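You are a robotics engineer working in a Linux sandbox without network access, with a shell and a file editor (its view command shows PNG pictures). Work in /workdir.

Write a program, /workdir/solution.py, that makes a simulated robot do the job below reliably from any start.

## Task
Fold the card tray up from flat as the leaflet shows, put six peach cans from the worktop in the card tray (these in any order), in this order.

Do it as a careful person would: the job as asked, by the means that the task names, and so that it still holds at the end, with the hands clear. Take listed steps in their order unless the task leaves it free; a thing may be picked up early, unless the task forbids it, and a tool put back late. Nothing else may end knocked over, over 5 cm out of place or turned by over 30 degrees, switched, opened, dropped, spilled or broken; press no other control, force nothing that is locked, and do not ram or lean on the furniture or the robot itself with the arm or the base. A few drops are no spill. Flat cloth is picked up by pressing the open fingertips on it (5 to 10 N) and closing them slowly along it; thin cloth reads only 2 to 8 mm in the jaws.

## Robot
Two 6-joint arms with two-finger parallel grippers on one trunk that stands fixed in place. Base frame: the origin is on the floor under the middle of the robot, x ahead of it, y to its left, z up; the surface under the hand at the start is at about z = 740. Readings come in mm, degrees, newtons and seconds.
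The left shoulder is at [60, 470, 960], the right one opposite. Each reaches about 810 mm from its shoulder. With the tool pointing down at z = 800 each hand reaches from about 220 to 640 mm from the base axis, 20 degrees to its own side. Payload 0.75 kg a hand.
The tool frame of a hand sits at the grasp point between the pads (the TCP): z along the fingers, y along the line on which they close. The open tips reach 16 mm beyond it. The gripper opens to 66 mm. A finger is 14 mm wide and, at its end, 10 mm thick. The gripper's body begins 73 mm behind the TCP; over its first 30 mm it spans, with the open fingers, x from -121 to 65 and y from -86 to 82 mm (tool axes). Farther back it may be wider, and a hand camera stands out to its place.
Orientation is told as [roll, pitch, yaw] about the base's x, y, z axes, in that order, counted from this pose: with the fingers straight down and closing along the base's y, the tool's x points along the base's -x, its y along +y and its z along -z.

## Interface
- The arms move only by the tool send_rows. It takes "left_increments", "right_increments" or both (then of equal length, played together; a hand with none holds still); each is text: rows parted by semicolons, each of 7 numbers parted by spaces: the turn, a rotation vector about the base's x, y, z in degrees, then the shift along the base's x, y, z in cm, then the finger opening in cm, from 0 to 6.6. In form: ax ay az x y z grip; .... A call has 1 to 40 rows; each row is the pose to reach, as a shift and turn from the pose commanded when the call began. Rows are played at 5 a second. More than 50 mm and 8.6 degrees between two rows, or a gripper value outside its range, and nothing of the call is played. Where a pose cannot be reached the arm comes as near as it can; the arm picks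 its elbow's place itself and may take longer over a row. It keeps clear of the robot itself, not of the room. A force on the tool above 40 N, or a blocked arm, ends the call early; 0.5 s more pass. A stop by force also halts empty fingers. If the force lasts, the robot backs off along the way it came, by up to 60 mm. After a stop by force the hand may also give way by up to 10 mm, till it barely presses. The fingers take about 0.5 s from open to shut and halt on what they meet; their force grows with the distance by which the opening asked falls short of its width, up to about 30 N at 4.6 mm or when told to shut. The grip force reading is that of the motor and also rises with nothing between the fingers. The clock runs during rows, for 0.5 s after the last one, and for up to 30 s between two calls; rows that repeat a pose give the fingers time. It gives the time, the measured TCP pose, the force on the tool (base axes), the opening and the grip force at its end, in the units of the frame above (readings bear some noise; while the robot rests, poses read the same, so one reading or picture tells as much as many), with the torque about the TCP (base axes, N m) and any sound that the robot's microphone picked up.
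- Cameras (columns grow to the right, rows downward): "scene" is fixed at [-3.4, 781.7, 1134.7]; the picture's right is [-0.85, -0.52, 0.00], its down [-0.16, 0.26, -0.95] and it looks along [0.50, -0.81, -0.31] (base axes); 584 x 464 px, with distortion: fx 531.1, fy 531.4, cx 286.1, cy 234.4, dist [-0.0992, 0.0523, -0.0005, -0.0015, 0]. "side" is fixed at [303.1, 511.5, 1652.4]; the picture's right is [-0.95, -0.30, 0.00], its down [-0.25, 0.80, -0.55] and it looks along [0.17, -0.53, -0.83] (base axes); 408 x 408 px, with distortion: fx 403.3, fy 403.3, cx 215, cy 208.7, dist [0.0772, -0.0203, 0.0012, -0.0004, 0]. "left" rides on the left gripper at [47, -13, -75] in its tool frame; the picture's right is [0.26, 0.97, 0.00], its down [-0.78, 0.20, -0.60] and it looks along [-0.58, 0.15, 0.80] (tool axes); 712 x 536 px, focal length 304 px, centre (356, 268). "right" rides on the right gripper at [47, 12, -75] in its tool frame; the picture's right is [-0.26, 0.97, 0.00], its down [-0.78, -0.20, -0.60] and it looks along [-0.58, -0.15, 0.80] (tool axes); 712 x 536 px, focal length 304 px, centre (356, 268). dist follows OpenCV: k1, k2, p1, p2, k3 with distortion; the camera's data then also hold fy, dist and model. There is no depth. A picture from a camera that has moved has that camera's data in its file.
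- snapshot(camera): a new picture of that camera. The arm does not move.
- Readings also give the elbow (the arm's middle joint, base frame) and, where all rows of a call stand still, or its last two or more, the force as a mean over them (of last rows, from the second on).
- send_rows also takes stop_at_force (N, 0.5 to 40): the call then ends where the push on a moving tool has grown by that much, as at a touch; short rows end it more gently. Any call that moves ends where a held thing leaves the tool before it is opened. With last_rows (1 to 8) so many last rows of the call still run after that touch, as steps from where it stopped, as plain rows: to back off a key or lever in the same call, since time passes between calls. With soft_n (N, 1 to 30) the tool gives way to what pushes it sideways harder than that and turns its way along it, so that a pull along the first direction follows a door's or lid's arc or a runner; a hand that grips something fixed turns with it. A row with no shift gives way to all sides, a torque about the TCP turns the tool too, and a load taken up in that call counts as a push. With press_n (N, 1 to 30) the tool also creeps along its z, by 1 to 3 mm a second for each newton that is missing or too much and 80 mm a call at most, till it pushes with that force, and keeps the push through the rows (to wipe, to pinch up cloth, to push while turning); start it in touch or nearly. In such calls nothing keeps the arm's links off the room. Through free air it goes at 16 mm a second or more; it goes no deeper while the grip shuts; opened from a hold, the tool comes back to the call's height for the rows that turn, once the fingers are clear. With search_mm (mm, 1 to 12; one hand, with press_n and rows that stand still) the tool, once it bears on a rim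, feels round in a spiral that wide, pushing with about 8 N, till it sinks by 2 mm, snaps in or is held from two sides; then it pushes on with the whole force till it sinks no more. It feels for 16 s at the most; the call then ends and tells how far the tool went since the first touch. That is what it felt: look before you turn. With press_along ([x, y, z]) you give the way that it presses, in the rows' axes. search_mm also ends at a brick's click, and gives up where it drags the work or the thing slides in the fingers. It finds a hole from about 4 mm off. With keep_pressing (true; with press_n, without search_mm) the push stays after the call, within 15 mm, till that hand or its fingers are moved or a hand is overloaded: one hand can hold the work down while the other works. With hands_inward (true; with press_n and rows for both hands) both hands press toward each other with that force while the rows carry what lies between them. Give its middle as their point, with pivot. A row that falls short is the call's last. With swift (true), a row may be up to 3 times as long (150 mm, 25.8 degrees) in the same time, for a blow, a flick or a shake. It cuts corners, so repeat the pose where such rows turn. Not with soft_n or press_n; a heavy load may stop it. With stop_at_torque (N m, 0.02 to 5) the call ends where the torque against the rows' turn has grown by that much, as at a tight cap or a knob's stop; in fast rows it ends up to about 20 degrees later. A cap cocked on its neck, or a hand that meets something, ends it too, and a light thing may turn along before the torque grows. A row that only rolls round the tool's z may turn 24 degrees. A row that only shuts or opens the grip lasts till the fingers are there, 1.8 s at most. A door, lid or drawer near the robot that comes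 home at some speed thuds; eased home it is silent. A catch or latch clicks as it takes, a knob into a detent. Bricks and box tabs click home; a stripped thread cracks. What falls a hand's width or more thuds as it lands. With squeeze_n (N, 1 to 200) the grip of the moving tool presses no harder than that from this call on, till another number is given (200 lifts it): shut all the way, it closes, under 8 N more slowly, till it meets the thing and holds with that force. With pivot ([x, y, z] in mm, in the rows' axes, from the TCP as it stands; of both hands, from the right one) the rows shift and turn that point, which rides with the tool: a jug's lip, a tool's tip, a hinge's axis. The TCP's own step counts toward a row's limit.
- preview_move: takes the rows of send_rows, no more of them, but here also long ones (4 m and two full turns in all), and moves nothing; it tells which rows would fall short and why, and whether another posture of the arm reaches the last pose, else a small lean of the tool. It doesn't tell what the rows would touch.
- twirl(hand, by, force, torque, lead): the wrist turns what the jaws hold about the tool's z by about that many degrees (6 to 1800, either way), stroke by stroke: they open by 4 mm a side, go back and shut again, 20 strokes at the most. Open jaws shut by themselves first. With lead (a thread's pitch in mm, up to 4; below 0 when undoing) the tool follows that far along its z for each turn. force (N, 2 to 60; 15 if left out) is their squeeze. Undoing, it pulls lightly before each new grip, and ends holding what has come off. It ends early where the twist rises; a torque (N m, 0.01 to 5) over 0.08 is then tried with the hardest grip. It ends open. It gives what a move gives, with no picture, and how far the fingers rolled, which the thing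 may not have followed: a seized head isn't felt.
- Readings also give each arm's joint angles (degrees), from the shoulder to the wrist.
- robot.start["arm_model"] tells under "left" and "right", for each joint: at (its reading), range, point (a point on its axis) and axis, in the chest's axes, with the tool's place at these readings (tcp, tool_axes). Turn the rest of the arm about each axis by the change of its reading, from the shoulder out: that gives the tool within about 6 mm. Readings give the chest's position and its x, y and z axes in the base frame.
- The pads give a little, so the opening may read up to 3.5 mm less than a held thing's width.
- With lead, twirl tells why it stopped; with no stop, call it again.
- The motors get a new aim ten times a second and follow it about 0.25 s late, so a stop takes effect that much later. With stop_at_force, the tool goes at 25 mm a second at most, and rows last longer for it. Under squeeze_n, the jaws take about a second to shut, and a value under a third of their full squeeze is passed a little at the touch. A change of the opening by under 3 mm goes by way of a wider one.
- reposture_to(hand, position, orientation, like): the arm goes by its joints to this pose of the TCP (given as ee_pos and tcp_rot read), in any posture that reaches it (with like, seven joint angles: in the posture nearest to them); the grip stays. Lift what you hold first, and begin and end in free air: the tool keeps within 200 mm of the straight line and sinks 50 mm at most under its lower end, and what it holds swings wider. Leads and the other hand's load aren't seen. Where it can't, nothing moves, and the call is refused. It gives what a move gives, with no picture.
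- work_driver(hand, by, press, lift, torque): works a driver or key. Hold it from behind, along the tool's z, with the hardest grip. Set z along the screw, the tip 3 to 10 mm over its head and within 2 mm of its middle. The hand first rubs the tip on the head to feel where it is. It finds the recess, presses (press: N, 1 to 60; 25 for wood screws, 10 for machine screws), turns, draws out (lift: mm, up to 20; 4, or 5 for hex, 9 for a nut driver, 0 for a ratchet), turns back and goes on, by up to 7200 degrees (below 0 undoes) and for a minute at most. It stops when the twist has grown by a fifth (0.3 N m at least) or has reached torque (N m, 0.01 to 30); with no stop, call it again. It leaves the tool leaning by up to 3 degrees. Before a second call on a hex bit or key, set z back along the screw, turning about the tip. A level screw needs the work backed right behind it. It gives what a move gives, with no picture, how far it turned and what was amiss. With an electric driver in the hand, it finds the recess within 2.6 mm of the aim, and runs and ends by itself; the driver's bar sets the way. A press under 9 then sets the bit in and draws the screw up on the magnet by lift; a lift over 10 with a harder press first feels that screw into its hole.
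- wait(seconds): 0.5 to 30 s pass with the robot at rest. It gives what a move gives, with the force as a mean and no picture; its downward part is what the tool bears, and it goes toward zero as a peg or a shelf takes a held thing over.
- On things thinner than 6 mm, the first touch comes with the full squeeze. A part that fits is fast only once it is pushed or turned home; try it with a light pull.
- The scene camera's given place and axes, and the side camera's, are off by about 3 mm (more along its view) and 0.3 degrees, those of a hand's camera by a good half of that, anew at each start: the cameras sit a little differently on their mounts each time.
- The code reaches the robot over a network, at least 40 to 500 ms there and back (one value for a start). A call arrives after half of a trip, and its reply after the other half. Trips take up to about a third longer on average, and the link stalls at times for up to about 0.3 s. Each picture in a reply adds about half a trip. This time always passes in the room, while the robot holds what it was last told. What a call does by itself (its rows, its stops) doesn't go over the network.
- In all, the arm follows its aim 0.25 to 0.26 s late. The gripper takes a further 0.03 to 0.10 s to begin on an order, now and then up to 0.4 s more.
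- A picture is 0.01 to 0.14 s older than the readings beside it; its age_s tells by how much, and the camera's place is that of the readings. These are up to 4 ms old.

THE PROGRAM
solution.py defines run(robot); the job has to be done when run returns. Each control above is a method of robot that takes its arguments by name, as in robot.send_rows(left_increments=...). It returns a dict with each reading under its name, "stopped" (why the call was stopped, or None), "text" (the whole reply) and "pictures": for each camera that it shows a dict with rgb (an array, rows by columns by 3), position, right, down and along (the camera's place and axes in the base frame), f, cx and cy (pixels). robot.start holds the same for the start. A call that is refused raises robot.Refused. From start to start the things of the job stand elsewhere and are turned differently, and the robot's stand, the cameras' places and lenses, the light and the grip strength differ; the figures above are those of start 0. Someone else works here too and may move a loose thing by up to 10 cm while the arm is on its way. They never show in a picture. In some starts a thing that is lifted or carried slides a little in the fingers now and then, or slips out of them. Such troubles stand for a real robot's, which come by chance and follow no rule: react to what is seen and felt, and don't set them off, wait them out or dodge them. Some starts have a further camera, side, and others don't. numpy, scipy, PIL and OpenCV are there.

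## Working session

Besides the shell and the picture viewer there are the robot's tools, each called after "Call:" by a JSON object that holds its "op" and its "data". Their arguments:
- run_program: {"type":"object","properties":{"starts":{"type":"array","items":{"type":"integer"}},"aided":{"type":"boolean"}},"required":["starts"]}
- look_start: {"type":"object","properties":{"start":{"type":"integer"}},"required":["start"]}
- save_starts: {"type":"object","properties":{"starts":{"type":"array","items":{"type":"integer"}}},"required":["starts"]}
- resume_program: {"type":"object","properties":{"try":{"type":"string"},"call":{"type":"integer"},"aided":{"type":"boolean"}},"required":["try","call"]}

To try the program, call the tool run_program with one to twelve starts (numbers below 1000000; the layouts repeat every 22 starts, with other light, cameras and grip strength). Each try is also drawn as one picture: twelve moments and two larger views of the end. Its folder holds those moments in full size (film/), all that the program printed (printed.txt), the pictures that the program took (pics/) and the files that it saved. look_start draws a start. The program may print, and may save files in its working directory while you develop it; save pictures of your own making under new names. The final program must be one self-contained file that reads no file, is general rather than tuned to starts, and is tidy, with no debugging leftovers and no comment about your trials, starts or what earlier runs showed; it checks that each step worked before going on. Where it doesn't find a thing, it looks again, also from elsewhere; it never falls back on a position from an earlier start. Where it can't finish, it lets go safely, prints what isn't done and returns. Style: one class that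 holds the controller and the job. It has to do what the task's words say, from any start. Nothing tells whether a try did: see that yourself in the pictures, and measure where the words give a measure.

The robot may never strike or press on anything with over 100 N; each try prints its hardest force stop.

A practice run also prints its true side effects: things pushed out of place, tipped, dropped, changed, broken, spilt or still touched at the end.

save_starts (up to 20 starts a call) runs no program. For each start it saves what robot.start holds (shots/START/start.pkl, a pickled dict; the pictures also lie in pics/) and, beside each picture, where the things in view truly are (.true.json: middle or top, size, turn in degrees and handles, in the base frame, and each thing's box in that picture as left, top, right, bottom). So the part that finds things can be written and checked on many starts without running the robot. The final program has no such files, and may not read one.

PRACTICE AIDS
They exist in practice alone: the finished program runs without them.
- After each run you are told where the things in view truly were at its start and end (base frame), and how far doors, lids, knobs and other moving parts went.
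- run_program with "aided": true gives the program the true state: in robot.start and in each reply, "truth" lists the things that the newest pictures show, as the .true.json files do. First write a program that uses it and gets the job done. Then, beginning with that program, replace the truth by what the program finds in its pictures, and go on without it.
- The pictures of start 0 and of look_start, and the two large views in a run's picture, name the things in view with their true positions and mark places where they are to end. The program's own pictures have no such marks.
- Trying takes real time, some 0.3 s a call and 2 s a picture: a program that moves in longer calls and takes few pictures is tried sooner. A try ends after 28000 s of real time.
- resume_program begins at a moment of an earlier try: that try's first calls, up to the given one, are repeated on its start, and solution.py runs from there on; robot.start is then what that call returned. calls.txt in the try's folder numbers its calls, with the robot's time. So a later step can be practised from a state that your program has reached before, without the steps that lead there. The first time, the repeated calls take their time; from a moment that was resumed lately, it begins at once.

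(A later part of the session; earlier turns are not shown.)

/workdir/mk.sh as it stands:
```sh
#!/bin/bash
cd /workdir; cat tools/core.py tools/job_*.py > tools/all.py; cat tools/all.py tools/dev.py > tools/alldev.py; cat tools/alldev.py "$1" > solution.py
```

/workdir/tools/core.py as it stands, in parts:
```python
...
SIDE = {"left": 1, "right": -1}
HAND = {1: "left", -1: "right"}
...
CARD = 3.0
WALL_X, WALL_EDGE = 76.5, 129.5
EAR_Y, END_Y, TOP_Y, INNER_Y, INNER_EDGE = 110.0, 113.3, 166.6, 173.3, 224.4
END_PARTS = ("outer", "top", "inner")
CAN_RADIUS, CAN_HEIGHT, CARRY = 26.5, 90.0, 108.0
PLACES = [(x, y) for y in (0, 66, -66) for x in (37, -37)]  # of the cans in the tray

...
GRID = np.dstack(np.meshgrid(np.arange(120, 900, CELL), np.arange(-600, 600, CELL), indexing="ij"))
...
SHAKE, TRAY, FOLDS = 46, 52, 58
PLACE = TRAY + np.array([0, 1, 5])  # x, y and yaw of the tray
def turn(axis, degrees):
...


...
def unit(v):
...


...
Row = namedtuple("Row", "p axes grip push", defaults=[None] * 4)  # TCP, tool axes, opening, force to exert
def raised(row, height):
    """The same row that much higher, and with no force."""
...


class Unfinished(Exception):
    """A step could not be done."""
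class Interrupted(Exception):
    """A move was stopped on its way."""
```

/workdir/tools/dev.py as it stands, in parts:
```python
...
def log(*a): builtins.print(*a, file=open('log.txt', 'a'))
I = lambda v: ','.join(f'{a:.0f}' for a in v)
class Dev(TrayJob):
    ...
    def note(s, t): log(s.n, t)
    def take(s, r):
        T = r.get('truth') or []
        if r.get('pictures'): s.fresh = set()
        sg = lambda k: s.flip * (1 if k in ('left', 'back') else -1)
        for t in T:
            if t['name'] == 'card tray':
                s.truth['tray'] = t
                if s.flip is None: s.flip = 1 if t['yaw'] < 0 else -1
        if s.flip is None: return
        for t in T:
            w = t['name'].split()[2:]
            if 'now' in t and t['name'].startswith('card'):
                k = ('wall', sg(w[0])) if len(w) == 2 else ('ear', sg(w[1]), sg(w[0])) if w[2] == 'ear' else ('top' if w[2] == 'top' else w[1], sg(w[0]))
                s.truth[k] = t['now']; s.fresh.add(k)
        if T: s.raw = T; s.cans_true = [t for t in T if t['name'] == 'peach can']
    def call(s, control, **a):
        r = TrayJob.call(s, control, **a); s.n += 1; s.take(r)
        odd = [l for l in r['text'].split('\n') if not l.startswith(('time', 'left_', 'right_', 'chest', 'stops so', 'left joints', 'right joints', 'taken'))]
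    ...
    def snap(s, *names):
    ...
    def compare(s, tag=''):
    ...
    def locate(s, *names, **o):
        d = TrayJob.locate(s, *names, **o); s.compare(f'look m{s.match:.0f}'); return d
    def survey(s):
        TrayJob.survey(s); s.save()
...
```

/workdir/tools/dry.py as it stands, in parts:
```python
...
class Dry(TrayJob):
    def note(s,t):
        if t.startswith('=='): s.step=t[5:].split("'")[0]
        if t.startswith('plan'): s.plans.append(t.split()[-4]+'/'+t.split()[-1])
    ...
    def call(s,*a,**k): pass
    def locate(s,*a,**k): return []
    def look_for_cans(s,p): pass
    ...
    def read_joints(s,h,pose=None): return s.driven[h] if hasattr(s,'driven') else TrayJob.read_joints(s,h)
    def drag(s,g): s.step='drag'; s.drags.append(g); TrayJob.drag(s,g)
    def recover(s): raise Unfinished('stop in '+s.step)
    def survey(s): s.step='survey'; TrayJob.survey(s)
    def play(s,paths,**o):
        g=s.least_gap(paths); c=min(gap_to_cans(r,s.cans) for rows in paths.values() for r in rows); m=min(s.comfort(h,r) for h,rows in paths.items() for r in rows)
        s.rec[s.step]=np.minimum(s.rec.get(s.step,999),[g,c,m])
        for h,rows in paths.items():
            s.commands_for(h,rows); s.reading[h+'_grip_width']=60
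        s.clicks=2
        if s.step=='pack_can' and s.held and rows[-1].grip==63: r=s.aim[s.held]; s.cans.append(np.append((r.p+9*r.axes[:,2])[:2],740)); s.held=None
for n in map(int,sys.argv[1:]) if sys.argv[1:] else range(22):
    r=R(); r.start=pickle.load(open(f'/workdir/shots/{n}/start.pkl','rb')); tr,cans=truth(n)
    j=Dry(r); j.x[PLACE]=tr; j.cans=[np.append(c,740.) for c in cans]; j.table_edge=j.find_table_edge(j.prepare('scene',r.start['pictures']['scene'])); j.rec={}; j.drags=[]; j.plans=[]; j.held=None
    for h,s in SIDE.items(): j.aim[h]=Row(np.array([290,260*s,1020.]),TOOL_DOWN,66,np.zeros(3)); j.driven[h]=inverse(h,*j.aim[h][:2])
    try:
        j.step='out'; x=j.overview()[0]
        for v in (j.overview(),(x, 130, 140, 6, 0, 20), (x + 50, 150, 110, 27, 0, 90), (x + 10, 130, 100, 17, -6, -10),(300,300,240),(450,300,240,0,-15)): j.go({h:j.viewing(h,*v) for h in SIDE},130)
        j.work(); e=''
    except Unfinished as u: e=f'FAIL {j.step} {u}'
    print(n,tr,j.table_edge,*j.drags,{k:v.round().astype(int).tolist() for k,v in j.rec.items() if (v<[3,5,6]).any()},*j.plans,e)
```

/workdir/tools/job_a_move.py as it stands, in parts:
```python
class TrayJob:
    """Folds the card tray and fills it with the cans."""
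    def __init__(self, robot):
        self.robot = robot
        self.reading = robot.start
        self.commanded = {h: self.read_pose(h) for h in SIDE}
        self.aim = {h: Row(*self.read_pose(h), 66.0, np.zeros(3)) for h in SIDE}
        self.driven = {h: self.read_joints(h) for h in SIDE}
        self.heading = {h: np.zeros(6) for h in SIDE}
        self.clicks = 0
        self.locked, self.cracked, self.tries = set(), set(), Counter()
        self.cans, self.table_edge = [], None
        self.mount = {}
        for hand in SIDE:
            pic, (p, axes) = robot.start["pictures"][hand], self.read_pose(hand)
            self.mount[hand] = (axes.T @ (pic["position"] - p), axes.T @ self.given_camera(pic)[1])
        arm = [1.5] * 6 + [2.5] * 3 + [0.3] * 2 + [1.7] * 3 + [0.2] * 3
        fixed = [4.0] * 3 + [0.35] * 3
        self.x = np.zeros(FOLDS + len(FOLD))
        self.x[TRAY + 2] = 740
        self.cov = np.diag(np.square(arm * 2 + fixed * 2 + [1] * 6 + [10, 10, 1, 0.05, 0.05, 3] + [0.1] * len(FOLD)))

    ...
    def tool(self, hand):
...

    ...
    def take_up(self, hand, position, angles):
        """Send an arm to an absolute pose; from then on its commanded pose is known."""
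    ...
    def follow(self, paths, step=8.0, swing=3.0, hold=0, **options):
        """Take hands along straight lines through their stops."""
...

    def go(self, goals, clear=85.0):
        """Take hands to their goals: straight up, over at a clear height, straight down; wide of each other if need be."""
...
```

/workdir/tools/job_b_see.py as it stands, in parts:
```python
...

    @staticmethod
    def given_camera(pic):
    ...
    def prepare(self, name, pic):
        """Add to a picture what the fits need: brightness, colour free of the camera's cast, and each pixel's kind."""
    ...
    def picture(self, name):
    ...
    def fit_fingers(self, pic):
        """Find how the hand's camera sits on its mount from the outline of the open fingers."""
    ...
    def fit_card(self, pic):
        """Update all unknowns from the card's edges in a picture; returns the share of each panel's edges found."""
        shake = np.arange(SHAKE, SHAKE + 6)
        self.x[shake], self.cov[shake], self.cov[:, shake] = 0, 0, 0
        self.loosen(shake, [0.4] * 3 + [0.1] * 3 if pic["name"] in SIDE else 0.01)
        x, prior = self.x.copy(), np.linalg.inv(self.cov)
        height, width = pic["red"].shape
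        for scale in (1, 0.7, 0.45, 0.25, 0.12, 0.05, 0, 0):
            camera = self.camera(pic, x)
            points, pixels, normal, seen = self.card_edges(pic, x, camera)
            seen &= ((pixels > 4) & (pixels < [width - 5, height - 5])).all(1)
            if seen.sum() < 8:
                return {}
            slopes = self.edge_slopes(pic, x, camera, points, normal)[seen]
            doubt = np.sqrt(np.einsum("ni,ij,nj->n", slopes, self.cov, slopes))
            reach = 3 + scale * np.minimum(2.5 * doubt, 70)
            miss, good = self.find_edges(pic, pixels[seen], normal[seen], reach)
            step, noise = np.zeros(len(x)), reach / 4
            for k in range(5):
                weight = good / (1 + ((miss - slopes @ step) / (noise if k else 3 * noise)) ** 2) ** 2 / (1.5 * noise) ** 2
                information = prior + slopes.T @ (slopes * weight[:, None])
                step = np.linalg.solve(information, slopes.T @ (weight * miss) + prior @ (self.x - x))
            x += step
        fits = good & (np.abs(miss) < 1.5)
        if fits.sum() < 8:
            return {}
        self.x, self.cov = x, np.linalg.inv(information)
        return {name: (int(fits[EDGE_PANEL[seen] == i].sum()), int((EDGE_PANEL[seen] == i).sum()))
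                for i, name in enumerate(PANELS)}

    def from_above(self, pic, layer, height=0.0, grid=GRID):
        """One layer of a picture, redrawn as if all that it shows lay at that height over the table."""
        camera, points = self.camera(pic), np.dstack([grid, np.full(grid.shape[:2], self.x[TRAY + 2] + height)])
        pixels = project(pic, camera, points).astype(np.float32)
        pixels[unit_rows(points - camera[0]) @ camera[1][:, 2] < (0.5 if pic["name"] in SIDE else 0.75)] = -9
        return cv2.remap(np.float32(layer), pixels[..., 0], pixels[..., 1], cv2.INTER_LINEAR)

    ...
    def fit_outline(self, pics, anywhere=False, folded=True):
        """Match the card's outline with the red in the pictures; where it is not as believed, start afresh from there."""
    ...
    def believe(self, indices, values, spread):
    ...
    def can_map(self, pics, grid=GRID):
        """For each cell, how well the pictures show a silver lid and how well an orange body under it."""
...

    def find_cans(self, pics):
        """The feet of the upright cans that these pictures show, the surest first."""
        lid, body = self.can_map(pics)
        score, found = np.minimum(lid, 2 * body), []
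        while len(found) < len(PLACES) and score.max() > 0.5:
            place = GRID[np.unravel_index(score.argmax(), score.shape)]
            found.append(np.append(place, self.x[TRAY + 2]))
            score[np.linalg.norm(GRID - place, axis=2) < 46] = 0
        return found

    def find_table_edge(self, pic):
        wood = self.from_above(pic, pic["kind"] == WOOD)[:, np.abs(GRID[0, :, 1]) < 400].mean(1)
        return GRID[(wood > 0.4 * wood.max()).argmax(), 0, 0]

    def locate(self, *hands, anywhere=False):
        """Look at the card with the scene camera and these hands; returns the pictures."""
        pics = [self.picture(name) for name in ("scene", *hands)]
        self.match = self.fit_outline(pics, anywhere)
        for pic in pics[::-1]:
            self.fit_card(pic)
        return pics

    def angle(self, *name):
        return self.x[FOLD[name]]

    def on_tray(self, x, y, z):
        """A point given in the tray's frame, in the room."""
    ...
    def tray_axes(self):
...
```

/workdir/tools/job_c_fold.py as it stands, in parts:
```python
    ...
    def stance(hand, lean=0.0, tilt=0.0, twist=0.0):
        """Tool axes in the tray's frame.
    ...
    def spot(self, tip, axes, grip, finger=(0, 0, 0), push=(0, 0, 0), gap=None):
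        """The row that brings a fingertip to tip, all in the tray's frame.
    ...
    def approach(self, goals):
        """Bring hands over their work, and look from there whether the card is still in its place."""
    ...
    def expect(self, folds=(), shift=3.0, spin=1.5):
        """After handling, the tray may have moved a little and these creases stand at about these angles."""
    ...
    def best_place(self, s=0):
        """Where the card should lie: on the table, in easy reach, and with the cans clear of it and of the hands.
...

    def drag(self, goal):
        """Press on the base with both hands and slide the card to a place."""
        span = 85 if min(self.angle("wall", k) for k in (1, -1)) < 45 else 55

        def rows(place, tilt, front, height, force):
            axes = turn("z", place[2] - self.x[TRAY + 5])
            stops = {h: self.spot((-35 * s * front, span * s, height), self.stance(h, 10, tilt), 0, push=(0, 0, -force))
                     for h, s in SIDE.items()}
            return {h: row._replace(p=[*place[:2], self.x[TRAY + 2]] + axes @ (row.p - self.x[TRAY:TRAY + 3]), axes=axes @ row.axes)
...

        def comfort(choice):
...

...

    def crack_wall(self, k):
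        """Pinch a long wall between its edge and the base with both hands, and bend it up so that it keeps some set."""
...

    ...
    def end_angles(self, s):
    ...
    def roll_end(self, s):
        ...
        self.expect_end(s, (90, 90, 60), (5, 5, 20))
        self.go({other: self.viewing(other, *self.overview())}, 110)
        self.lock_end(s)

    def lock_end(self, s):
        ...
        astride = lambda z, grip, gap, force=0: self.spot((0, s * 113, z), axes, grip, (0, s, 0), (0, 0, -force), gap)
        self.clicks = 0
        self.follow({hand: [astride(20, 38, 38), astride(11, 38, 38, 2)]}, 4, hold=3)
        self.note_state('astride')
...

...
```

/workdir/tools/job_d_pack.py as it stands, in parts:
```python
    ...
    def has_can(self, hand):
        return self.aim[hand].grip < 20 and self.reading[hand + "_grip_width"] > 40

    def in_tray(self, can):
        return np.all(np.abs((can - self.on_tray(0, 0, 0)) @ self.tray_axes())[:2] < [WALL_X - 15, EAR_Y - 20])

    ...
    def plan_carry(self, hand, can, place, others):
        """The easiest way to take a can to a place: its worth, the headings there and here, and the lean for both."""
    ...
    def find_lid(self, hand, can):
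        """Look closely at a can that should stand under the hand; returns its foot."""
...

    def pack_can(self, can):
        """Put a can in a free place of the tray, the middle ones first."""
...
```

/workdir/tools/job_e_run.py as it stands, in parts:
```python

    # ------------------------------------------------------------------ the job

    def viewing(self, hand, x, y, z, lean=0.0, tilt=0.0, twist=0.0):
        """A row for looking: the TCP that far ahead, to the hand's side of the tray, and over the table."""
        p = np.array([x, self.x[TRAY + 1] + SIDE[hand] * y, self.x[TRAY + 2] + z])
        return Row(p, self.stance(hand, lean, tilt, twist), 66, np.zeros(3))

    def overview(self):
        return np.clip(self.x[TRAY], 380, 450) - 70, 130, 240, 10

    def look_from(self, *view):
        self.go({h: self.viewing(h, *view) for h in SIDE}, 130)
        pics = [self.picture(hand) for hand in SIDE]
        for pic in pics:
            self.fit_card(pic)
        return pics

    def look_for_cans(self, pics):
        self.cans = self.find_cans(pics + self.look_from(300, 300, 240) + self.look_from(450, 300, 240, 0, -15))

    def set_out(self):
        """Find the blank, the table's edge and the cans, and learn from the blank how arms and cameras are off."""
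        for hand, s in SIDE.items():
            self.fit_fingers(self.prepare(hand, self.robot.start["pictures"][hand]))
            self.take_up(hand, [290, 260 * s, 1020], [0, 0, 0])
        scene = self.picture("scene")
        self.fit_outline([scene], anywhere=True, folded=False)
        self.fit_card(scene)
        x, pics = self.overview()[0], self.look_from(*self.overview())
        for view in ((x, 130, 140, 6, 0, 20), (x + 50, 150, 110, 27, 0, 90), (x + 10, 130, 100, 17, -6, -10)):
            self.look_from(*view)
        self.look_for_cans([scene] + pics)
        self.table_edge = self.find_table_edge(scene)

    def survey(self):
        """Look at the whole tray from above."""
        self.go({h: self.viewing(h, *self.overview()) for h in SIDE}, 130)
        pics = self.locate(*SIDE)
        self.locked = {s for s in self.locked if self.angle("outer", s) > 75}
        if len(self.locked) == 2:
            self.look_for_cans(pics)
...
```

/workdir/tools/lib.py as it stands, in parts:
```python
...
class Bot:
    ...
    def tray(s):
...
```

```bash
cd /workdir/tools; python - <<'E'
def sub(f,a,b,new):
    s=open(f).read(); i=s.index(a); k=s.index(b,i) if b else len(s); open(f,'w').write(s[:i]+new+s[k:])
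sub('job_c_fold.py','    def drag(self, goal):','    def crack_wall','''    def shifted(self, row, place):
        """The row that would go with the tray to another place."""
        spin = turn("z", place[2] - self.x[TRAY + 5])
        return row._replace(p=[*place[:2], self.x[TRAY + 2]] + spin @ (row.p - self.on_tray(0, 0, 0)), axes=spin @ row.axes)

    def way_to(self, row, goal):
        return [self.shifted(row, place) for place in np.linspace(self.x[PLACE], goal, 9)[1:]]

    def drag_flat(self, goal):
        """Press on the flat blank with both hands and slide it to a place."""
        def touching(hand, tilt, front, height=CARD - 0.5, force=0):
            s = SIDE[hand]
            return self.spot((-35 * s * front, 85 * s, height), self.stance(hand, 10, tilt), 0, push=(0, 0, -force))

        def ease(choice):
            rows = [(h, self.shifted(touching(h, *choice, z), place)) for h in SIDE for place in (self.x[PLACE], goal) for z in (0, 80)]
            return min(self.comfort(h, row) for h, row in rows) + 0.1 * choice[0]

        choice = max(product((0, -10, -20, -30), (1, -1)), key=ease)
        self.approach({h: touching(h, *choice, 70)._replace(grip=40) for h in SIDE})
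        self.follow({h: [touching(h, *choice, CARD + 4), touching(h, *choice, force=4), touching(h, *choice, force=9)] for h in SIDE}, 10)
        ways = {h: self.way_to(touching(h, *choice, force=9), goal) for h in SIDE}
        self.follow({h: [row._replace(push=row.push + 3 * unit(way[-1].p - way[0].p)) for row in way] for h, way in ways.items()}, 6)
        self.note_state('dragged')
        self.follow({h: [way[-1]._replace(push=way[-1].push * t) for t in np.linspace(1, 0, 7)] + [raised(way[-1], 70)]
                     for h, way in ways.items()}, 10)
        self.believe(PLACE, goal, [8, 8, 4])

    def drag_by_wall(self, goal, k):
        """Take a standing wall between the fingers and move the tray to a place."""
        hand = HAND[1 if goal[1] + self.x[TRAY + 1] > 0 else -1]
        holding = lambda z, grip: self.spot((k * WALL_X, SIDE[hand] * 40, z), self.stance(hand, 30, 0, 90), grip)
        self.approach({hand: holding(85, 40)})
        self.follow({hand: [holding(26, 40)]}, 10, hold=1)
        self.follow({hand: [holding(26, 0)]}, hold=6, squeeze_n=12)
        way = self.way_to(holding(27, 0), goal)
        self.follow({hand: way}, 8, hold=1)
        self.note_state('dragged')
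        self.follow({hand: [way[-1]._replace(grip=40)] * 4 + [raised(way[-1], 60)._replace(grip=40)]}, 12, squeeze_n=200)
        self.believe(PLACE, goal, [6, 6, 3])

''')
sub('job_c_fold.py','        self.go({other: self.viewing(other, *self.overview())}, 110)','        self.lock_end','        self.go({other: self.overview(other)}, 110)\n')
sub('job_b_see.py','    def find_cans','    def find_table_edge','''    def in_tray(self, points):
        offsets = (points[..., :2] - self.x[TRAY:TRAY + 2]) @ self.tray_axes()[:2, :2]
        return np.all(np.abs(offsets) < [WALL_X - 15, EAR_Y - 20], axis=-1)

    def find_cans(self, pics):
        """The feet of the upright cans that these pictures show, the surest first. The tray's walls hide the bodies."""
        lid, body = self.can_map(pics)
        score, found = np.where(self.in_tray(GRID), lid / 2, np.minimum(lid, 2 * body)), []
        while len(found) < len(PLACES) and score.max() > 0.5:
            place = GRID[np.unravel_index(score.argmax(), score.shape)]
            found.append(np.append(place, self.x[TRAY + 2] + CARD * self.in_tray(place)))
            score[np.linalg.norm(GRID - place, axis=2) < 46] = 0
        return found

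''')
sub('job_b_see.py','    def locate','    def angle','''    def locate(self, *hands, anywhere=False):
        """Look at the card with the scene camera and these hands; returns the pictures, or none if they do not show it."""
        pics = [self.picture(name) for name in ("scene", *hands)]
        self.match = self.fit_outline(pics, anywhere)
        self.fitted = [self.fit_card(pic) for pic in pics[::-1]]
        return pics if sum(self.fitted) > 30 else []

''')
s=open('job_b_see.py').read()
s=s.replace("returns the share of each panel's edges found.","returns how many edge points were found.").replace('return {}\n','return 0\n')
s=s[:s.index('        return {name: (int(fits')]+'        return int(fits.sum())\n\n'+s[s.index('    def from_above'):]
open('job_b_see.py','w').write(s)
sub('job_d_pack.py','    def in_tray','    @staticmethod','')
sub('job_d_pack.py','    def pack_can',None,'''    def set_down(self, hand, row):
        """Lower a held can till it stands and let go of it; False, with the can still held, if something is in its way."""
        for up in (72, 36, 18, 9, 0):
            self.follow({hand: [raised(row, up)._replace(push=CAN_WEIGHT * (up > 0))]}, 12, hold=2)
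            if self.tool(hand)[0][2] > self.aim[hand].p[2] + 8:
                break
        self.note_state(f'down {up}')
        if up > 20:
            self.follow({hand: [raised(row, CARRY)._replace(push=CAN_WEIGHT)]}, 14)
            return False
        free = row._replace(p=np.append(row.p[:2], self.tool(hand)[0][2]), grip=63)
        self.follow({hand: [free] * 4 + [raised(free, 70)]}, 12)
        return True

    def carry(self, hand, row):
        self.follow({hand: [raised(row, CARRY)._replace(push=CAN_WEIGHT)]}, 18, 6)
        if not self.has_can(hand):
            raise Interrupted("the can slipped")

    def pack_can(self, can):
        """Put a can in a free place of the tray, the middle ones first."""
        others = [c for c in self.cans if c is not can]
        free = [p for p in PLACES if all(np.linalg.norm((self.on_tray(*p, 0) - c)[:2]) > 50 for c in others)]
        if not free:
            raise Unfinished("the cans in the tray leave no room for the next")
        side = 1 if can[1] > self.x[TRAY + 1] else -1
        hand, other = HAND[side], HAND[-side]
        slot = min(free, key=lambda p: (p[1] != 0, -side * p[1], -p[0]))
        worth, pick, put, lean = self.plan_carry(hand, can, self.on_tray(*slot, CARD), others)
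        self.note(f'plan {hand} {can} {slot} {worth:.0f} {pick:.0f} {put:.0f} {lean}')
        self.go({hand: raised(self.holding(can, pick, lean), 70), other: self.overview(other, 170)}, 165)
        around = self.holding(self.find_lid(hand, can), pick, lean)
        self.follow({hand: [raised(around, 50), around]}, 10, hold=1)
        self.taken = around._replace(grip=0)
        self.follow({hand: [self.taken]}, hold=3, squeeze_n=200)
        self.note_state('grip')
        if not self.has_can(hand):
            raise Interrupted("the fingers missed the can")
        self.carry(hand, self.taken)
        self.note_state('up')
        self.locate(other)
        placed = self.holding(self.on_tray(*slot, CARD - 1), put, lean, 0)
        self.carry(hand, placed)
        self.note_state('over')
        if not self.set_down(hand, placed):
            raise Interrupted("something is in the can's way")
        self.expect(shift=1, spin=0.5)

    def put_back(self):
        """Return a can that a hand still holds to where it stood."""
        for hand in filter(self.has_can, SIDE):
            self.carry(hand, self.taken)
            if not self.set_down(hand, self.taken):
                raise Unfinished("there is no room to put the can back")
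''')
s=open('core.py').read()
s=s.replace('CAN_RADIUS, CAN_HEIGHT, CARRY = 26.5, 90.0, 108.0\n','CAN_RADIUS, CAN_HEIGHT, CARRY = 26.5, 90.0, 115.0\nCAN_WEIGHT = np.array([0, 0, 2.0])\n'); open('core.py','w').write(s)
s=open('job_a_move.py').read()
s=s.replace('self.cans, self.table_edge = [], None','self.cans, self.taken, self.table_edge = [], None, None'); open('job_a_move.py','w').write(s)
open('job_e_run.py','w').write('''
    # ------------------------------------------------------------------ the job

    def viewing(self, hand, x, y, z, lean=0.0, tilt=0.0, twist=0.0):
        """A row for looking: the TCP that far ahead, to the hand's side of the tray, and over the table."""
        p = np.array([x, np.clip(self.x[TRAY + 1], -90, 90) + SIDE[hand] * y, self.x[TRAY + 2] + z])
        return Row(p, self.stance(hand, lean, tilt, twist), 66, np.zeros(3))

    def overview(self, hand, aside=100):
        """The row from which the fingers hide nothing of the tray."""
        return self.viewing(hand, np.clip(self.x[TRAY], 340, 450) - 40, aside, 300, 30, 0, -10)

    def look_from(self, *view):
        self.go({h: self.viewing(h, *view) for h in SIDE}, 130)
        return [self.picture(hand) for hand in SIDE]

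    def look_for_cans(self, pics):
        """Find all cans; if some are missing, look from more places."""
        for views in ([(280, 330, 340, 0, 10), (290, 330, 340, 0, -20)], [(400, 240, 320, 0, 0, 20), (450, 380, 320, 0, -10, -20)]):
            pics = pics + [pic for view in views for pic in self.look_from(*view)]
            self.cans = self.find_cans(pics)
            if len(self.cans) == len(PLACES):
                break

    def set_out(self):
        """Find the blank and the table's edge, and learn from the blank how arms and cameras are off."""
        for hand, s in SIDE.items():
            self.fit_fingers(self.prepare(hand, self.robot.start["pictures"][hand]))
            self.take_up(hand, [290, 260 * s, 1020], [0, 0, 0])
        scene = self.picture("scene")
        self.fit_outline([scene], anywhere=True, folded=False)
        self.fit_card(scene)
        x = np.clip(self.x[TRAY], 380, 450)
        for view in ((x - 70, 130, 240, 10), (x - 70, 130, 140, 6, 0, 20), (x - 20, 150, 110, 27, 0, 90), (x - 60, 130, 100, 17, -6, -10)):
            for pic in self.look_from(*view):
                self.fit_card(pic)
        self.table_edge = self.find_table_edge(scene)

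    def survey(self):
        """Look at the whole tray from above, and for the cans if they are due or one has moved."""
        for anywhere in (False, True, True):
            self.go({h: self.overview(h) for h in SIDE}, 130)
            if pics := self.locate(*SIDE, anywhere=anywhere):
                break
        else:
            raise Unfinished("the card is nowhere to be seen")
        self.locked = {s for s in self.locked if self.angle("outer", s) > 75}
        known = lambda can: any(np.linalg.norm(can - old) < 15 for old in self.cans)
        if len(self.locked) == 2 or not self.cans or not all(map(known, self.find_cans(pics))):
            self.look_for_cans(pics)

    def next_fold(self):
        """The folding step that is due, with its arguments, and the end that needs room for it."""
        for k in (1, -1):
            if self.angle("wall", k) < 12:
                return (self.crack_wall, k), 0
            if self.angle("wall", k) < (83 if max(self.angle("ear", k, s) for s in (1, -1)) < 60 else 60):
                return (self.raise_wall, k, HAND[k if self.x[TRAY + 1] > 0 else -k]), 0
        ends = [s for s in (1, -1) if s not in self.locked]
        for s in ends:
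            if min(self.angle("ear", k, s) for k in (1, -1)) < 60:
                return (self.turn_ears, s), 0
        s = max(ends, key=lambda s: (self.angle("outer", s) > 15, s in self.cracked, self.best_place(s)[2]))
        if self.angle("outer", s) > 35:
            return (self.roll_end, s), None
        return (self.raise_end if s in self.cracked or sum(self.end_angles(s)) > 15 else self.crack_end, s), s

    def next_step(self):
        """What to do next, as a method and its arguments; None when the job is done."""
        if len(self.locked) < 2:
            step, end = self.next_fold()
            place, worth, now = self.best_place(end or 0)
            self.note(f'place {place} {worth:.0f} {now:.0f} edge {self.table_edge}')
            if end is None or now > 3 or worth < now + 6 or self.drags >= 3:
                self.drags = 0
                return step
            self.drags += 1
            standing = [k for k in (-1, 1) if self.angle("wall", k) > 70]
            return (self.drag_by_wall, place, standing[0]) if standing else (self.drag_flat, place)
        waiting = [can for can in self.cans if not self.in_tray(can)]
        if waiting:
            side = lambda can: np.sign(can[1] - self.x[TRAY + 1])
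            return self.pack_can, max(waiting, key=lambda can: (sum(side(c) == side(can) for c in waiting), -can[0]))
        if len(self.cans) < len(PLACES):
            raise Unfinished(f"only {len(self.cans)} cans were found")
        return None

    def work(self):
        for _ in range(90):
            try:
                self.put_back()
                self.survey()
                step = self.next_step()
                if step is None:
                    return
                self.tries[step[0].__name__] += 1
                self.note(f'== {step[0].__name__} {step[1:]}')
                if self.tries[step[0].__name__] > 14:
                    raise Unfinished(f"{step[0].__name__} keeps failing")
                step[0](*step[1:])
            except Interrupted as why:
                self.note(f'INTERRUPTED {why}')
                self.recover()
                self.expect(shift=6, spin=3)
        raise Unfinished("too many steps went wrong")
''')
s=open('job_a_move.py').read()
s=s.replace('self.clicks = 0\n','self.clicks = self.drags = 0\n',1); open('job_a_move.py','w').write(s)
s=open('dev.py').read()
s=s.replace("s.compare(f'look m{s.match:.0f}')","s.compare(f'look m{s.match:.0f} f{s.fitted}')")
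s=s.replace("    def survey(s):","""    def look_for_cans(s, pics):
        TrayJob.look_for_cans(s, pics); T = np.array([t['centre'] for t in s.all_cans] or [[0, 0, 0]])
        log(s.n, 'cans', *[I(c[:2]) + '(' + I((c - T[np.linalg.norm(T - c, axis=1).argmin()])[:2]) + ')' for c in s.cans], *[f"| odd {t['centre']} tilt {t.get('tilt')}" for t in s.all_cans if t.get('tilt')])
    def survey(s):
        s.all_cans = []""")
s=s.replace("if t['name'] == 'peach can']\n","if t['name'] == 'peach can']\n        s.all_cans = list({tuple(t['centre']): t for t in getattr(s, 'all_cans', []) + (s.cans_true if r.get('pictures') else [])}.values())\n")
open('dev.py','w').write(s)
E
cat > ../exp/cans.py <<'E'
class Cans(Dev):
    packing=False
    def survey(s):
        Dev.survey(s)
    def next_step(s):
        if not s.packing:
            step=Dev.next_step(s)
            if step[0].__name__.startswith('drag'): return step
            s.packing=True
        else: s.look_for_cans(s.last)
        s.locked={1,-1}
        return Dev.next_step(s)
    def locate(s,*a,**k):
        s.last=Dev.locate(s,*a,**k); return s.last
    def find_cans(s,pics): return [] if s.packing and len(pics)==3 else Dev.find_cans(s,pics)
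    def note_state(s,tag):
        if tag in('up','over') or tag.startswith('down'):
            s.snap(s.moved[0]); log('     can',[ (t['centre'],t.get('tilt')) for t in s.cans_true if np.linalg.norm(t['centre']-s.tool(s.moved[0])[0])<60],I(s.tool(s.moved[0])[0]))
        Dev.note_state(s,tag)
TRACE=False
def run(robot):
    b=Cans(robot)
    try: b.set_out(); b.compare(); b.work()
    except Unfinished as u: print("UNFINISHED",u)
    print(dict(b.tries))
E
python - <<'E'
s=open('dry.py').read()
s=s.replace("if t.startswith('=='): s.step=t[5:].split(\"'\")[0]","if t.startswith('=='): s.step=t.split()[1]; s.drags+=0; s.dr+=[t.split('[')[1].split(']')[0]] if 'drag' in t else []")
s=s.replace("    def locate(s,*a,**k): return []","    def locate(s,*a,**k): return [1]\n    def tool(s,h): return s.aim[h][:2]")
s=s.replace("    def drag(s,g): s.step='drag'; s.drags.append(g); TrayJob.drag(s,g)\n","").replace("j.drags=[]","j.dr=[]").replace("*j.drags","*j.dr")
s=s.replace("x=j.overview()[0]","x=np.clip(j.x[TRAY],380,450)-70").replace("(j.overview(),(x, 130","((x,130,240,10),(x, 130").replace("(300,300,240),(450,300,240,0,-15)","(280, 330, 340, 0, 10), (290, 330, 340, 0, -20),(400, 240, 320, 0, 0, 20), (450, 380, 320, 0, -10, -20)")
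s=s.replace("r=s.aim[s.held]; s.cans.append","r=s.aim[s.held]; s.cans.append")
open('dry.py','w').write(s)
E
cd ..; ./mk.sh exp/cans.py; cd tools; (python dry.py 0 1 2 3 4 5 6 7 8 9 10 > /tmp/d1 2>&1 &  python dry.py 11 12 13 14 15 16 17 18 19 20 21 > /tmp/d2 2>&1; wait); cat /tmp/d1 /tmp/d2
```

```text
Traceback (most recent call last):
  File "/workdir/tools/dry.py", line 33, in <module>
    j.work(); e=''
    ~~~~~~^^
  File "/workdir/tools/all.py", line 1228, in work
    self.put_back()
    ~~~~~~~~~~~~~^^
  File "/workdir/tools/all.py", line 1135, in put_back
    self.carry(hand, self.taken)
    ~~~~~~~~~~^^^^^^^^^^^^^^^^^^
  File "/workdir/tools/all.py", line 1099, in carry
    self.follow({hand: [raised(row, CARRY)._replace(push=CAN_WEIGHT)]}, 18, 6)
                        ~~~~~~^^^^^^^^^^^^
  File "/workdir/tools/all.py", line 251, in raised
    return row._replace(p=row.p + [0, 0, height], push=np.zeros(3))
           ^^^^^^^^^^^^
AttributeError: 'NoneType' object has no attribute '_replace'
Traceback (most recent call last):
  File "/workdir/tools/dry.py", line 33, in <module>
    j.work(); e=''
    ~~~~~~^^
  File "/workdir/tools/all.py", line 1228, in work
    self.put_back()
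    ~~~~~~~~~~~~~^^
  File "/workdir/tools/all.py", line 1135, in put_back
    self.carry(hand, self.taken)
    ~~~~~~~~~~^^^^^^^^^^^^^^^^^^
  File "/workdir/tools/all.py", line 1099, in carry
    self.follow({hand: [raised(row, CARRY)._replace(push=CAN_WEIGHT)]}, 18, 6)
                        ~~~~~~^^^^^^^^^^^^
  File "/workdir/tools/all.py", line 251, in raised
    return row._replace(p=row.p + [0, 0, height], push=np.zeros(3))
           ^^^^^^^^^^^^
AttributeError: 'NoneType' object has no attribute '_replace'
```

```bash
cd /workdir/tools; python - <<'E'
s=open('job_d_pack.py').read()
s=s.replace('return self.aim[hand].grip < 20 and self.reading[hand + "_grip_width"] > 40','return self.taken is not None and self.aim[hand].grip < 20 and self.reading[hand + "_grip_width"] > 40')
open('job_d_pack.py','w').write(s)
E
cd ..; ./mk.sh exp/cans.py; cd tools; cat > dry.sh <<'E'
cd /workdir/tools; (python dry.py 0 1 2 3 4 5 6 7 8 9 10 > /tmp/d1 2>&1 &  python dry.py 11 12 13 14 15 16 17 18 19 20 21 > /tmp/d2 2>&1; wait); cat /tmp/d1 /tmp/d2 | tr -s ' ' | tr -d "'"
E
bash dry.sh
```

```text
0 [486. -35. -8.] 282.0 420., -5., 0. 420., 10., 0. {raise_wall: [5, 105, 4]} 13/30 14/0 14/10 14/10 15/10 15/10 
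1 [392. -11. -29.] 240.0 402., -25., 5. 420., 40., 0. {raise_wall: [5, 74, -1]} 13/30 14/0 14/20 14/10 15/10 15/10 
2 [374. -47. 13.] 252.0 396., -35., 0. 396., 25., 0. {raise_wall: [5, 76, 2]} 14/10 13/10 14/10 14/10 15/10 15/10 
3 [488. 52. -8.] 279.0 420., 5., 0. 408., -5., 0. {raise_wall: [5, 97, 4]} 13/20 14/0 14/10 14/10 15/10 15/10 
4 [513. -46. 7.] 336.0 420., 5., 0. 420., -45., 5. {raise_wall: [5, 58, 4]} 14/10 14/20 14/10 14/20 15/10 13/20 
5 [395. -16. 17.] 246.0 396., -15., 0. 420., 40., 0. {raise_wall: [5, 75, 2]} 13/30 14/0 13/20 14/10 15/10 14/20 
6 [428. -63. 13.] 300.0 402., -35., 5. 396., -100., 5. {raise_wall: [5, 89, 0], raise_end: [58, 4, 22]} 12/40 15/0 14/10 13/30 14/10 14/20 
7 [496. 26. -1.] 300.0 414., 10., 0. {raise_wall: [5, 90, 3], raise_end: [58, 5, 22]} 13/20 13/10 14/10 14/10 15/10 13/20 
8 [440. -47. 3.] 279.0 414., -15., 0. 396., -70., 0. {raise_wall: [5, 111, 3]} 14/0 13/20 14/10 14/20 14/10 12/30 
9 [405. -49. 10.] 243.0 444., 0., 0. {raise_wall: [5, 86, 1]} 13/30 13/10 14/10 14/20 14/10 15/10 
10 [394. -21. -5.] 174.0 396., -95., 5. {raise_wall: [5, 93, 5]} 14/0 13/30 14/0 13/20 14/20 14/10 
11 [497. -76. 30.] 285.0 402., -30., 5. 396., -70., 0. {raise_wall: [5, 94, 0]} 13/30 15/0 14/20 14/10 15/10 12/30 
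12 [477. -9. 17.] 339.0 426., 0., 0. 426., -45., 5. {raise_wall: [5, 94, 4]} 13/30 14/0 14/20 14/10 13/20 13/20 
13 [440. -53. -18.] 240.0 414., -10., 0. 414., -40., 0. {raise_wall: [5, 129, 3]} 13/10 13/10 14/10 14/20 15/10 14/10 
14 [407. 50. -4.] 237.0 402., 30., 0. 402., -10., 0. {raise_wall: [5, 46, 3]} 13/30 14/0 14/10 14/10 15/10 14/20 
15 [426. -37. 8.] 243.0 396., -65., 0. {raise_wall: [5, 109, 2]} 14/0 13/30 14/10 14/20 15/10 14/10 
16 [438. 41. -42.] 225.0 414., 15., 0. 432., 5., 0. {raise_wall: [5, 98, 3]} 13/30 13/10 13/10 13/10 14/10 14/10 
17 [414. 36. -31.] 243.0 402., 30., 0. 396., -25., 0. {raise_wall: [5, 41, 3]} 13/10 13/10 14/10 14/10 15/10 14/20 
18 [458. -38. 12.] 297.0 396., -35., 0. {raise_wall: [5, 115, 2]} 13/30 14/0 14/10 14/20 15/10 13/20 
19 [495. -4. 1.] 345.0 426., -5., 0. 444., 5., 0. 432., -60., 10. {raise_wall: [5, 74, 4]} 14/10 13/30 14/20 14/10 14/10 13/20 
20 [501. -2. 1.] 303.0 420., -5., 0. 396., -70., 0. {raise_wall: [5, 99, 4]} 13/30 15/0 14/20 14/10 15/10 13/20 
21 [454. 61. -2.] 249.0 396., 35., 0. 396., -15., 0. {raise_wall: [5, 70, 2]} 13/30 14/0 14/10 14/10 15/10 15/10 
```

Call:
{"op": "run_program", "data": {"starts": [100,101,102,103,104,105,106,107,108,109,110,111], "aided": true}}

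```text
start 100: the program crashed; ended at 175 s after 79 calls; force stops 0; side effects: none; picture: runs/051_start100/film.png
truly, at the start (base frame, mm): card tray middle [477.0, -9.0, 741.0], turned 107.0 degrees; peach can middle [683.0, 315.0, 785.0], turned -39.0 degrees; card tray inside top [473.0, -10.0, 743.0], turned 107.0 degrees; peach can middle [418.0, 288.0, 785.0], turned -147.0 degrees; peach can middle [421.0, -342.0, 785.0], turned -134.0 degrees; peach can middle [653.0, -303.0, 785.0], turned -148.0 degrees; peach can middle [508.0, 271.0, 785.0], turned -84.0 degrees; peach can middle [510.0, -297.0, 785.0], turned -67.0 degrees; card tray left back ear middle [422.0, -176.0, 741.0], turned to 0.0 degrees (shut 90.0, open 0.0); card tray back wall middle [379.0, -39.0, 741.0], turned to 0.0 degrees (shut 90.0, open 0.0); card tray left outer wall middle [518.0, -142.0, 741.0], turned to 0.0 degrees (shut 90.0, open 0.0); card tray left wall top middle [527.0, -171.0, 741.0], turned to 0.0 degrees (shut 90.0, open 0.0); card tray right back ear middle [338.0, 99.0, 741.0], turned to 0.0 degrees (shut 90.0, open 0.0); card tray left inner wall middle [536.0, -199.0, 741.0], turned to 0.0 degrees (shut 90.0, open 0.0); card tray right wall top middle [427.0, 154.0, 741.0], turned to 0.0 degrees (shut 90.0, open 0.0); card tray right outer wall middle [436.0, 125.0, 741.0], turned to 0.0 degrees (shut 90.0, open 0.0)
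truly, at the end (base frame, mm): card tray middle [437.0, 1.0, 741.0], turned 92.0 degrees; peach can middle [470.0, 0.0, 788.0], turned 176.0 degrees; card tray inside top [433.0, 1.0, 743.0], turned 92.0 degrees; peach can middle [418.0, 288.0, 785.0], turned -147.0 degrees; peach can middle [653.0, -303.0, 785.0], turned -148.0 degrees; peach can middle [508.0, 271.0, 785.0], turned -84.0 degrees; peach can middle [510.0, -297.0, 785.0], turned -67.0 degrees; peach can middle [683.0, 315.0, 785.0], turned -39.0 degrees; card tray right outer wall middle [432.0, 141.0, 742.0], turned to 0.2 degrees (shut 90.0, open 0.0); card tray left outer wall middle [442.0, -139.0, 742.0], turned to 0.0 degrees (shut 90.0, open 0.0); card tray left back ear middle [340.0, -147.0, 742.0], turned to 0.0 degrees (shut 90.0, open 0.0); card tray right wall top middle [431.0, 171.0, 742.0], turned to -0.0 degrees (shut 90.0, open 0.0); card tray right back ear middle [330.0, 142.0, 742.0], turned to 0.0 degrees (shut 90.0, open 0.0); card tray left wall top middle [443.0, -169.0, 742.0], turned to -0.0 degrees (shut 90.0, open 0.0); card tray right inner wall middle [430.0, 200.0, 742.0], turned to -0.0 degrees (shut 90.0, open 0.0); card tray left inner wall middle [444.0, -198.0, 742.0], turned to -0.0 degrees (shut 90.0, open 0.0)
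truly, parts that move: card tray left back ear turns from 90 (shut) to 0 (open) degrees: 0 at the start, 0 to 0 on the way, 0 at the end; card tray back wall turns from 90 (shut) to 0 (open) degrees: 0 at the start, 0 to 0.2 on the way, 0.2 at the end; card tray left outer wall turns from 90 (shut) to 0 (open) degrees: 0 at the start, 0 to 0.4 on the way, 0 at the end; card tray left wall top turns from 90 (shut) to 0 (open) degrees: 0 at the start, 0 to 0 on the way, -0 at the end; card tray right back ear turns from 90 (shut) to 0 (open) degrees: 0 at the start, 0 to 0 on the way, 0 at the end; card tray left inner wall turns from 90 (shut) to 0 (open) degrees: 0 at the start, 0 to 0 on the way, -0 at the end; card tray right wall top turns from 90 (shut) to 0 (open) degrees: 0 at the start, 0 to 0 on the way, -0 at the end; card tray right outer wall turns from 90 (shut) to 0 (open) degrees: 0 at the start, 0 to 0.2 on the way, 0.2 at the end
Traceback (most recent call last):
  File "solution.py", line 1342, in run
    try: b.set_out(); b.compare(); b.work()
                                   ~~~~~~^^
  File "solution.py", line 1229, in work
    self.survey()
    ~~~~~~~~~~~^^
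  File "solution.py", line 1323, in survey
    Dev.survey(s)
    ~~~~~~~~~~^^^
  File "solution.py", line 1314, in survey
    TrayJob.survey(s); s.save()
                       ~~~~~~^^
  File "solution.py", line 1295, in save
    pickle.dump(d, open(f'state{s.n}.pkl', 'wb')); log('STATE', s.n, tag)
    ~~~~~~~~~~~^^^^^^^^^^^^^^^^^^^^^^^^^^^^^^^^^^
_pickle.PicklingError: Can't pickle <class '<run_path>.Row'>: import of module '<run_path>' failed

start 101: the program crashed; ended at 143 s after 68 calls; force stops 0; side effects: none; picture: runs/051_start101/film.png
truly, at the start (base frame, mm): card tray middle [440.0, -53.0, 741.0], turned -108.0 degrees; peach can middle [329.0, 338.0, 785.0], turned -143.0 degrees; card tray inside top [444.0, -54.0, 743.0], turned -108.0 degrees; peach can middle [410.0, 297.0, 785.0], turned -90.0 degrees; peach can middle [408.0, -346.0, 785.0], turned -60.0 degrees; peach can middle [306.0, -328.0, 785.0], turned -115.0 degrees; peach can middle [568.0, 239.0, 785.0], turned -45.0 degrees; peach can middle [508.0, -344.0, 785.0], turned -132.0 degrees; card tray right front ear middle [298.0, -158.0, 741.0], turned to 0.0 degrees (shut 90.0, open 0.0); card tray right outer wall middle [396.0, -186.0, 741.0], turned to 0.0 degrees (shut 90.0, open 0.0); card tray right wall top middle [387.0, -214.0, 741.0], turned to 0.0 degrees (shut 90.0, open 0.0); card tray right inner wall middle [378.0, -242.0, 741.0], turned to 0.0 degrees (shut 90.0, open 0.0); card tray front wall middle [342.0, -20.0, 741.0], turned to 0.0 degrees (shut 90.0, open 0.0); card tray right back ear middle [492.0, -222.0, 741.0], turned to 0.0 degrees (shut 90.0, open 0.0); card tray left front ear middle [389.0, 116.0, 741.0], turned to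 0.0 degrees (shut 90.0, open 0.0); card tray back wall middle [538.0, -85.0, 741.0], turned to 0.0 degrees (shut 90.0, open 0.0)
truly, at the end (base frame, mm): card tray middle [405.0, -37.0, 741.0], turned -93.0 degrees; peach can middle [442.0, -38.0, 788.0], turned -103.0 degrees; card tray inside top [409.0, -38.0, 743.0], turned -93.0 degrees; peach can middle [410.0, 297.0, 785.0], turned -90.0 degrees; peach can middle [408.0, -346.0, 785.0], turned -60.0 degrees; peach can middle [329.0, 338.0, 785.0], turned -143.0 degrees; peach can middle [568.0, 239.0, 785.0], turned -45.0 degrees; peach can middle [508.0, -344.0, 785.0], turned -132.0 degrees; card tray right outer wall middle [397.0, -177.0, 742.0], turned to 0.5 degrees (shut 90.0, open 0.0); card tray left outer wall middle [412.0, 102.0, 742.0], turned to 0.3 degrees (shut 90.0, open 0.0); card tray left front ear middle [311.0, 112.0, 742.0], turned to 0.0 degrees (shut 90.0, open 0.0); card tray right wall top middle [395.0, -207.0, 742.0], turned to -0.0 degrees (shut 90.0, open 0.0); card tray right front ear middle [295.0, -176.0, 742.0], turned to 0.0 degrees (shut 90.0, open 0.0); card tray left wall top middle [414.0, 132.0, 742.0], turned to -0.0 degrees (shut 90.0, open 0.0); card tray right inner wall middle [394.0, -236.0, 742.0], turned to -0.0 degrees (shut 90.0, open 0.0); card tray left inner wall middle [416.0, 161.0, 742.0], turned to -0.0 degrees (shut 90.0, open 0.0)
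truly, parts that move: card tray right front ear turns from 90 (shut) to 0 (open) degrees: 0 at the start, 0 to 0 on the way, 0 at the end; card tray right outer wall turns from 90 (shut) to 0 (open) degrees: 0 at the start, 0 to 0.7 on the way, 0.5 at the end; card tray right wall top turns from 90 (shut) to 0 (open) degrees: 0 at the start, 0 to 0 on the way, -0 at the end; card tray right inner wall turns from 90 (shut) to 0 (open) degrees: 0 at the start, 0 to 0 on the way, -0 at the end; card tray front wall turns from 90 (shut) to 0 (open) degrees: 0 at the start, 0 to 0.1 on the way, 0.1 at the end; card tray right back ear turns from 90 (shut) to 0 (open) degrees: 0 at the start, 0 to 0.1 on the way, 0.1 at the end; card tray left front ear turns from 90 (shut) to 0 (open) degrees: 0 at the start, 0 to 0 on the way, 0 at the end; card tray back wall turns from 90 (shut) to 0 (open) degrees: 0 at the start, 0 to 0 on the way, 0 at the end
Traceback (most recent call last):
  File "solution.py", line 1342, in run
    try: b.set_out(); b.compare(); b.work()
                                   ~~~~~~^^
  File "solution.py", line 1229, in work
    self.survey()
    ~~~~~~~~~~~^^
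  File "solution.py", line 1323, in survey
    Dev.survey(s)
    ~~~~~~~~~~^^^
  File "solution.py", line 1314, in survey
    TrayJob.survey(s); s.save()
                       ~~~~~~^^
  File "solution.py", line 1295, in save
    pickle.dump(d, open(f'state{s.n}.pkl', 'wb')); log('STATE', s.n, tag)
    ~~~~~~~~~~~^^^^^^^^^^^^^^^^^^^^^^^^^^^^^^^^^^
_pickle.PicklingError: Can't pickle <class '<run_path>.Row'>: import of module '<run_path>' failed

start 102: the program crashed; ended at 109 s after 57 calls; force stops 0; side effects: none; picture: runs/051_start102/film.png
truly, at the start (base frame, mm): card tray middle [407.0, 50.0, 741.0], turned 86.0 degrees; peach can middle [609.0, 233.0, 785.0], turned -50.0 degrees; card tray inside top [403.0, 50.0, 743.0], turned 86.0 degrees; peach can middle [502.0, -295.0, 785.0], turned -132.0 degrees; peach can middle [319.0, -343.0, 785.0], turned -137.0 degrees; peach can middle [303.0, 275.0, 785.0], turned -138.0 degrees; peach can middle [403.0, 326.0, 785.0], turned -110.0 degrees; peach can middle [407.0, -306.0, 785.0], turned -93.0 degrees; card tray right back ear middle [315.0, 200.0, 741.0], turned to 0.0 degrees (shut 90.0, open 0.0); card tray right outer wall middle [416.0, 189.0, 741.0], turned to 0.0 degrees (shut 90.0, open 0.0); card tray right wall top middle [418.0, 219.0, 741.0], turned to 0.0 degrees (shut 90.0, open 0.0); card tray right inner wall middle [420.0, 249.0, 741.0], turned to 0.0 degrees (shut 90.0, open 0.0); card tray left back ear middle [297.0, -88.0, 741.0], turned to 0.0 degrees (shut 90.0, open 0.0); card tray left inner wall middle [395.0, -149.0, 741.0], turned to 0.0 degrees (shut 90.0, open 0.0); card tray right front ear middle [518.0, 187.0, 741.0], turned to 0.0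 degrees (shut 90.0, open 0.0); card tray left wall top middle [397.0, -120.0, 741.0], turned to 0.0 degrees (shut 90.0, open 0.0)
truly, at the end (base frame, mm): card tray middle [414.0, 2.0, 741.0], turned 88.0 degrees; peach can middle [449.0, 0.0, 788.0], turned 130.0 degrees; card tray inside top [410.0, 2.0, 743.0], turned 88.0 degrees; peach can middle [502.0, -295.0, 785.0], turned -132.0 degrees; peach can middle [319.0, -343.0, 785.0], turned -137.0 degrees; peach can middle [403.0, 326.0, 785.0], turned -110.0 degrees; peach can middle [407.0, -306.0, 785.0], turned -93.0 degrees; peach can middle [609.0, 233.0, 785.0], turned -50.0 degrees; card tray left outer wall middle [409.0, -138.0, 742.0], turned to 0.4 degrees (shut 90.0, open 0.0); card tray right outer wall middle [418.0, 141.0, 742.0], turned to 0.3 degrees (shut 90.0, open 0.0); card tray left wall top middle [408.0, -168.0, 742.0], turned to -0.0 degrees (shut 90.0, open 0.0); card tray left back ear middle [307.0, -139.0, 742.0], turned to 0.0 degrees (shut 90.0, open 0.0); card tray right back ear middle [317.0, 149.0, 742.0], turned to 0.0 degrees (shut 90.0, open 0.0); card tray right wall top middle [419.0, 171.0, 742.0], turned to -0.0 degrees (shut 90.0, open 0.0); card tray left inner wall middle [407.0, -198.0, 742.0], turned to -0.0 degrees (shut 90.0, open 0.0); card tray right inner wall middle [420.0, 201.0, 742.0], turned to -0.0 degrees (shut 90.0, open 0.0)
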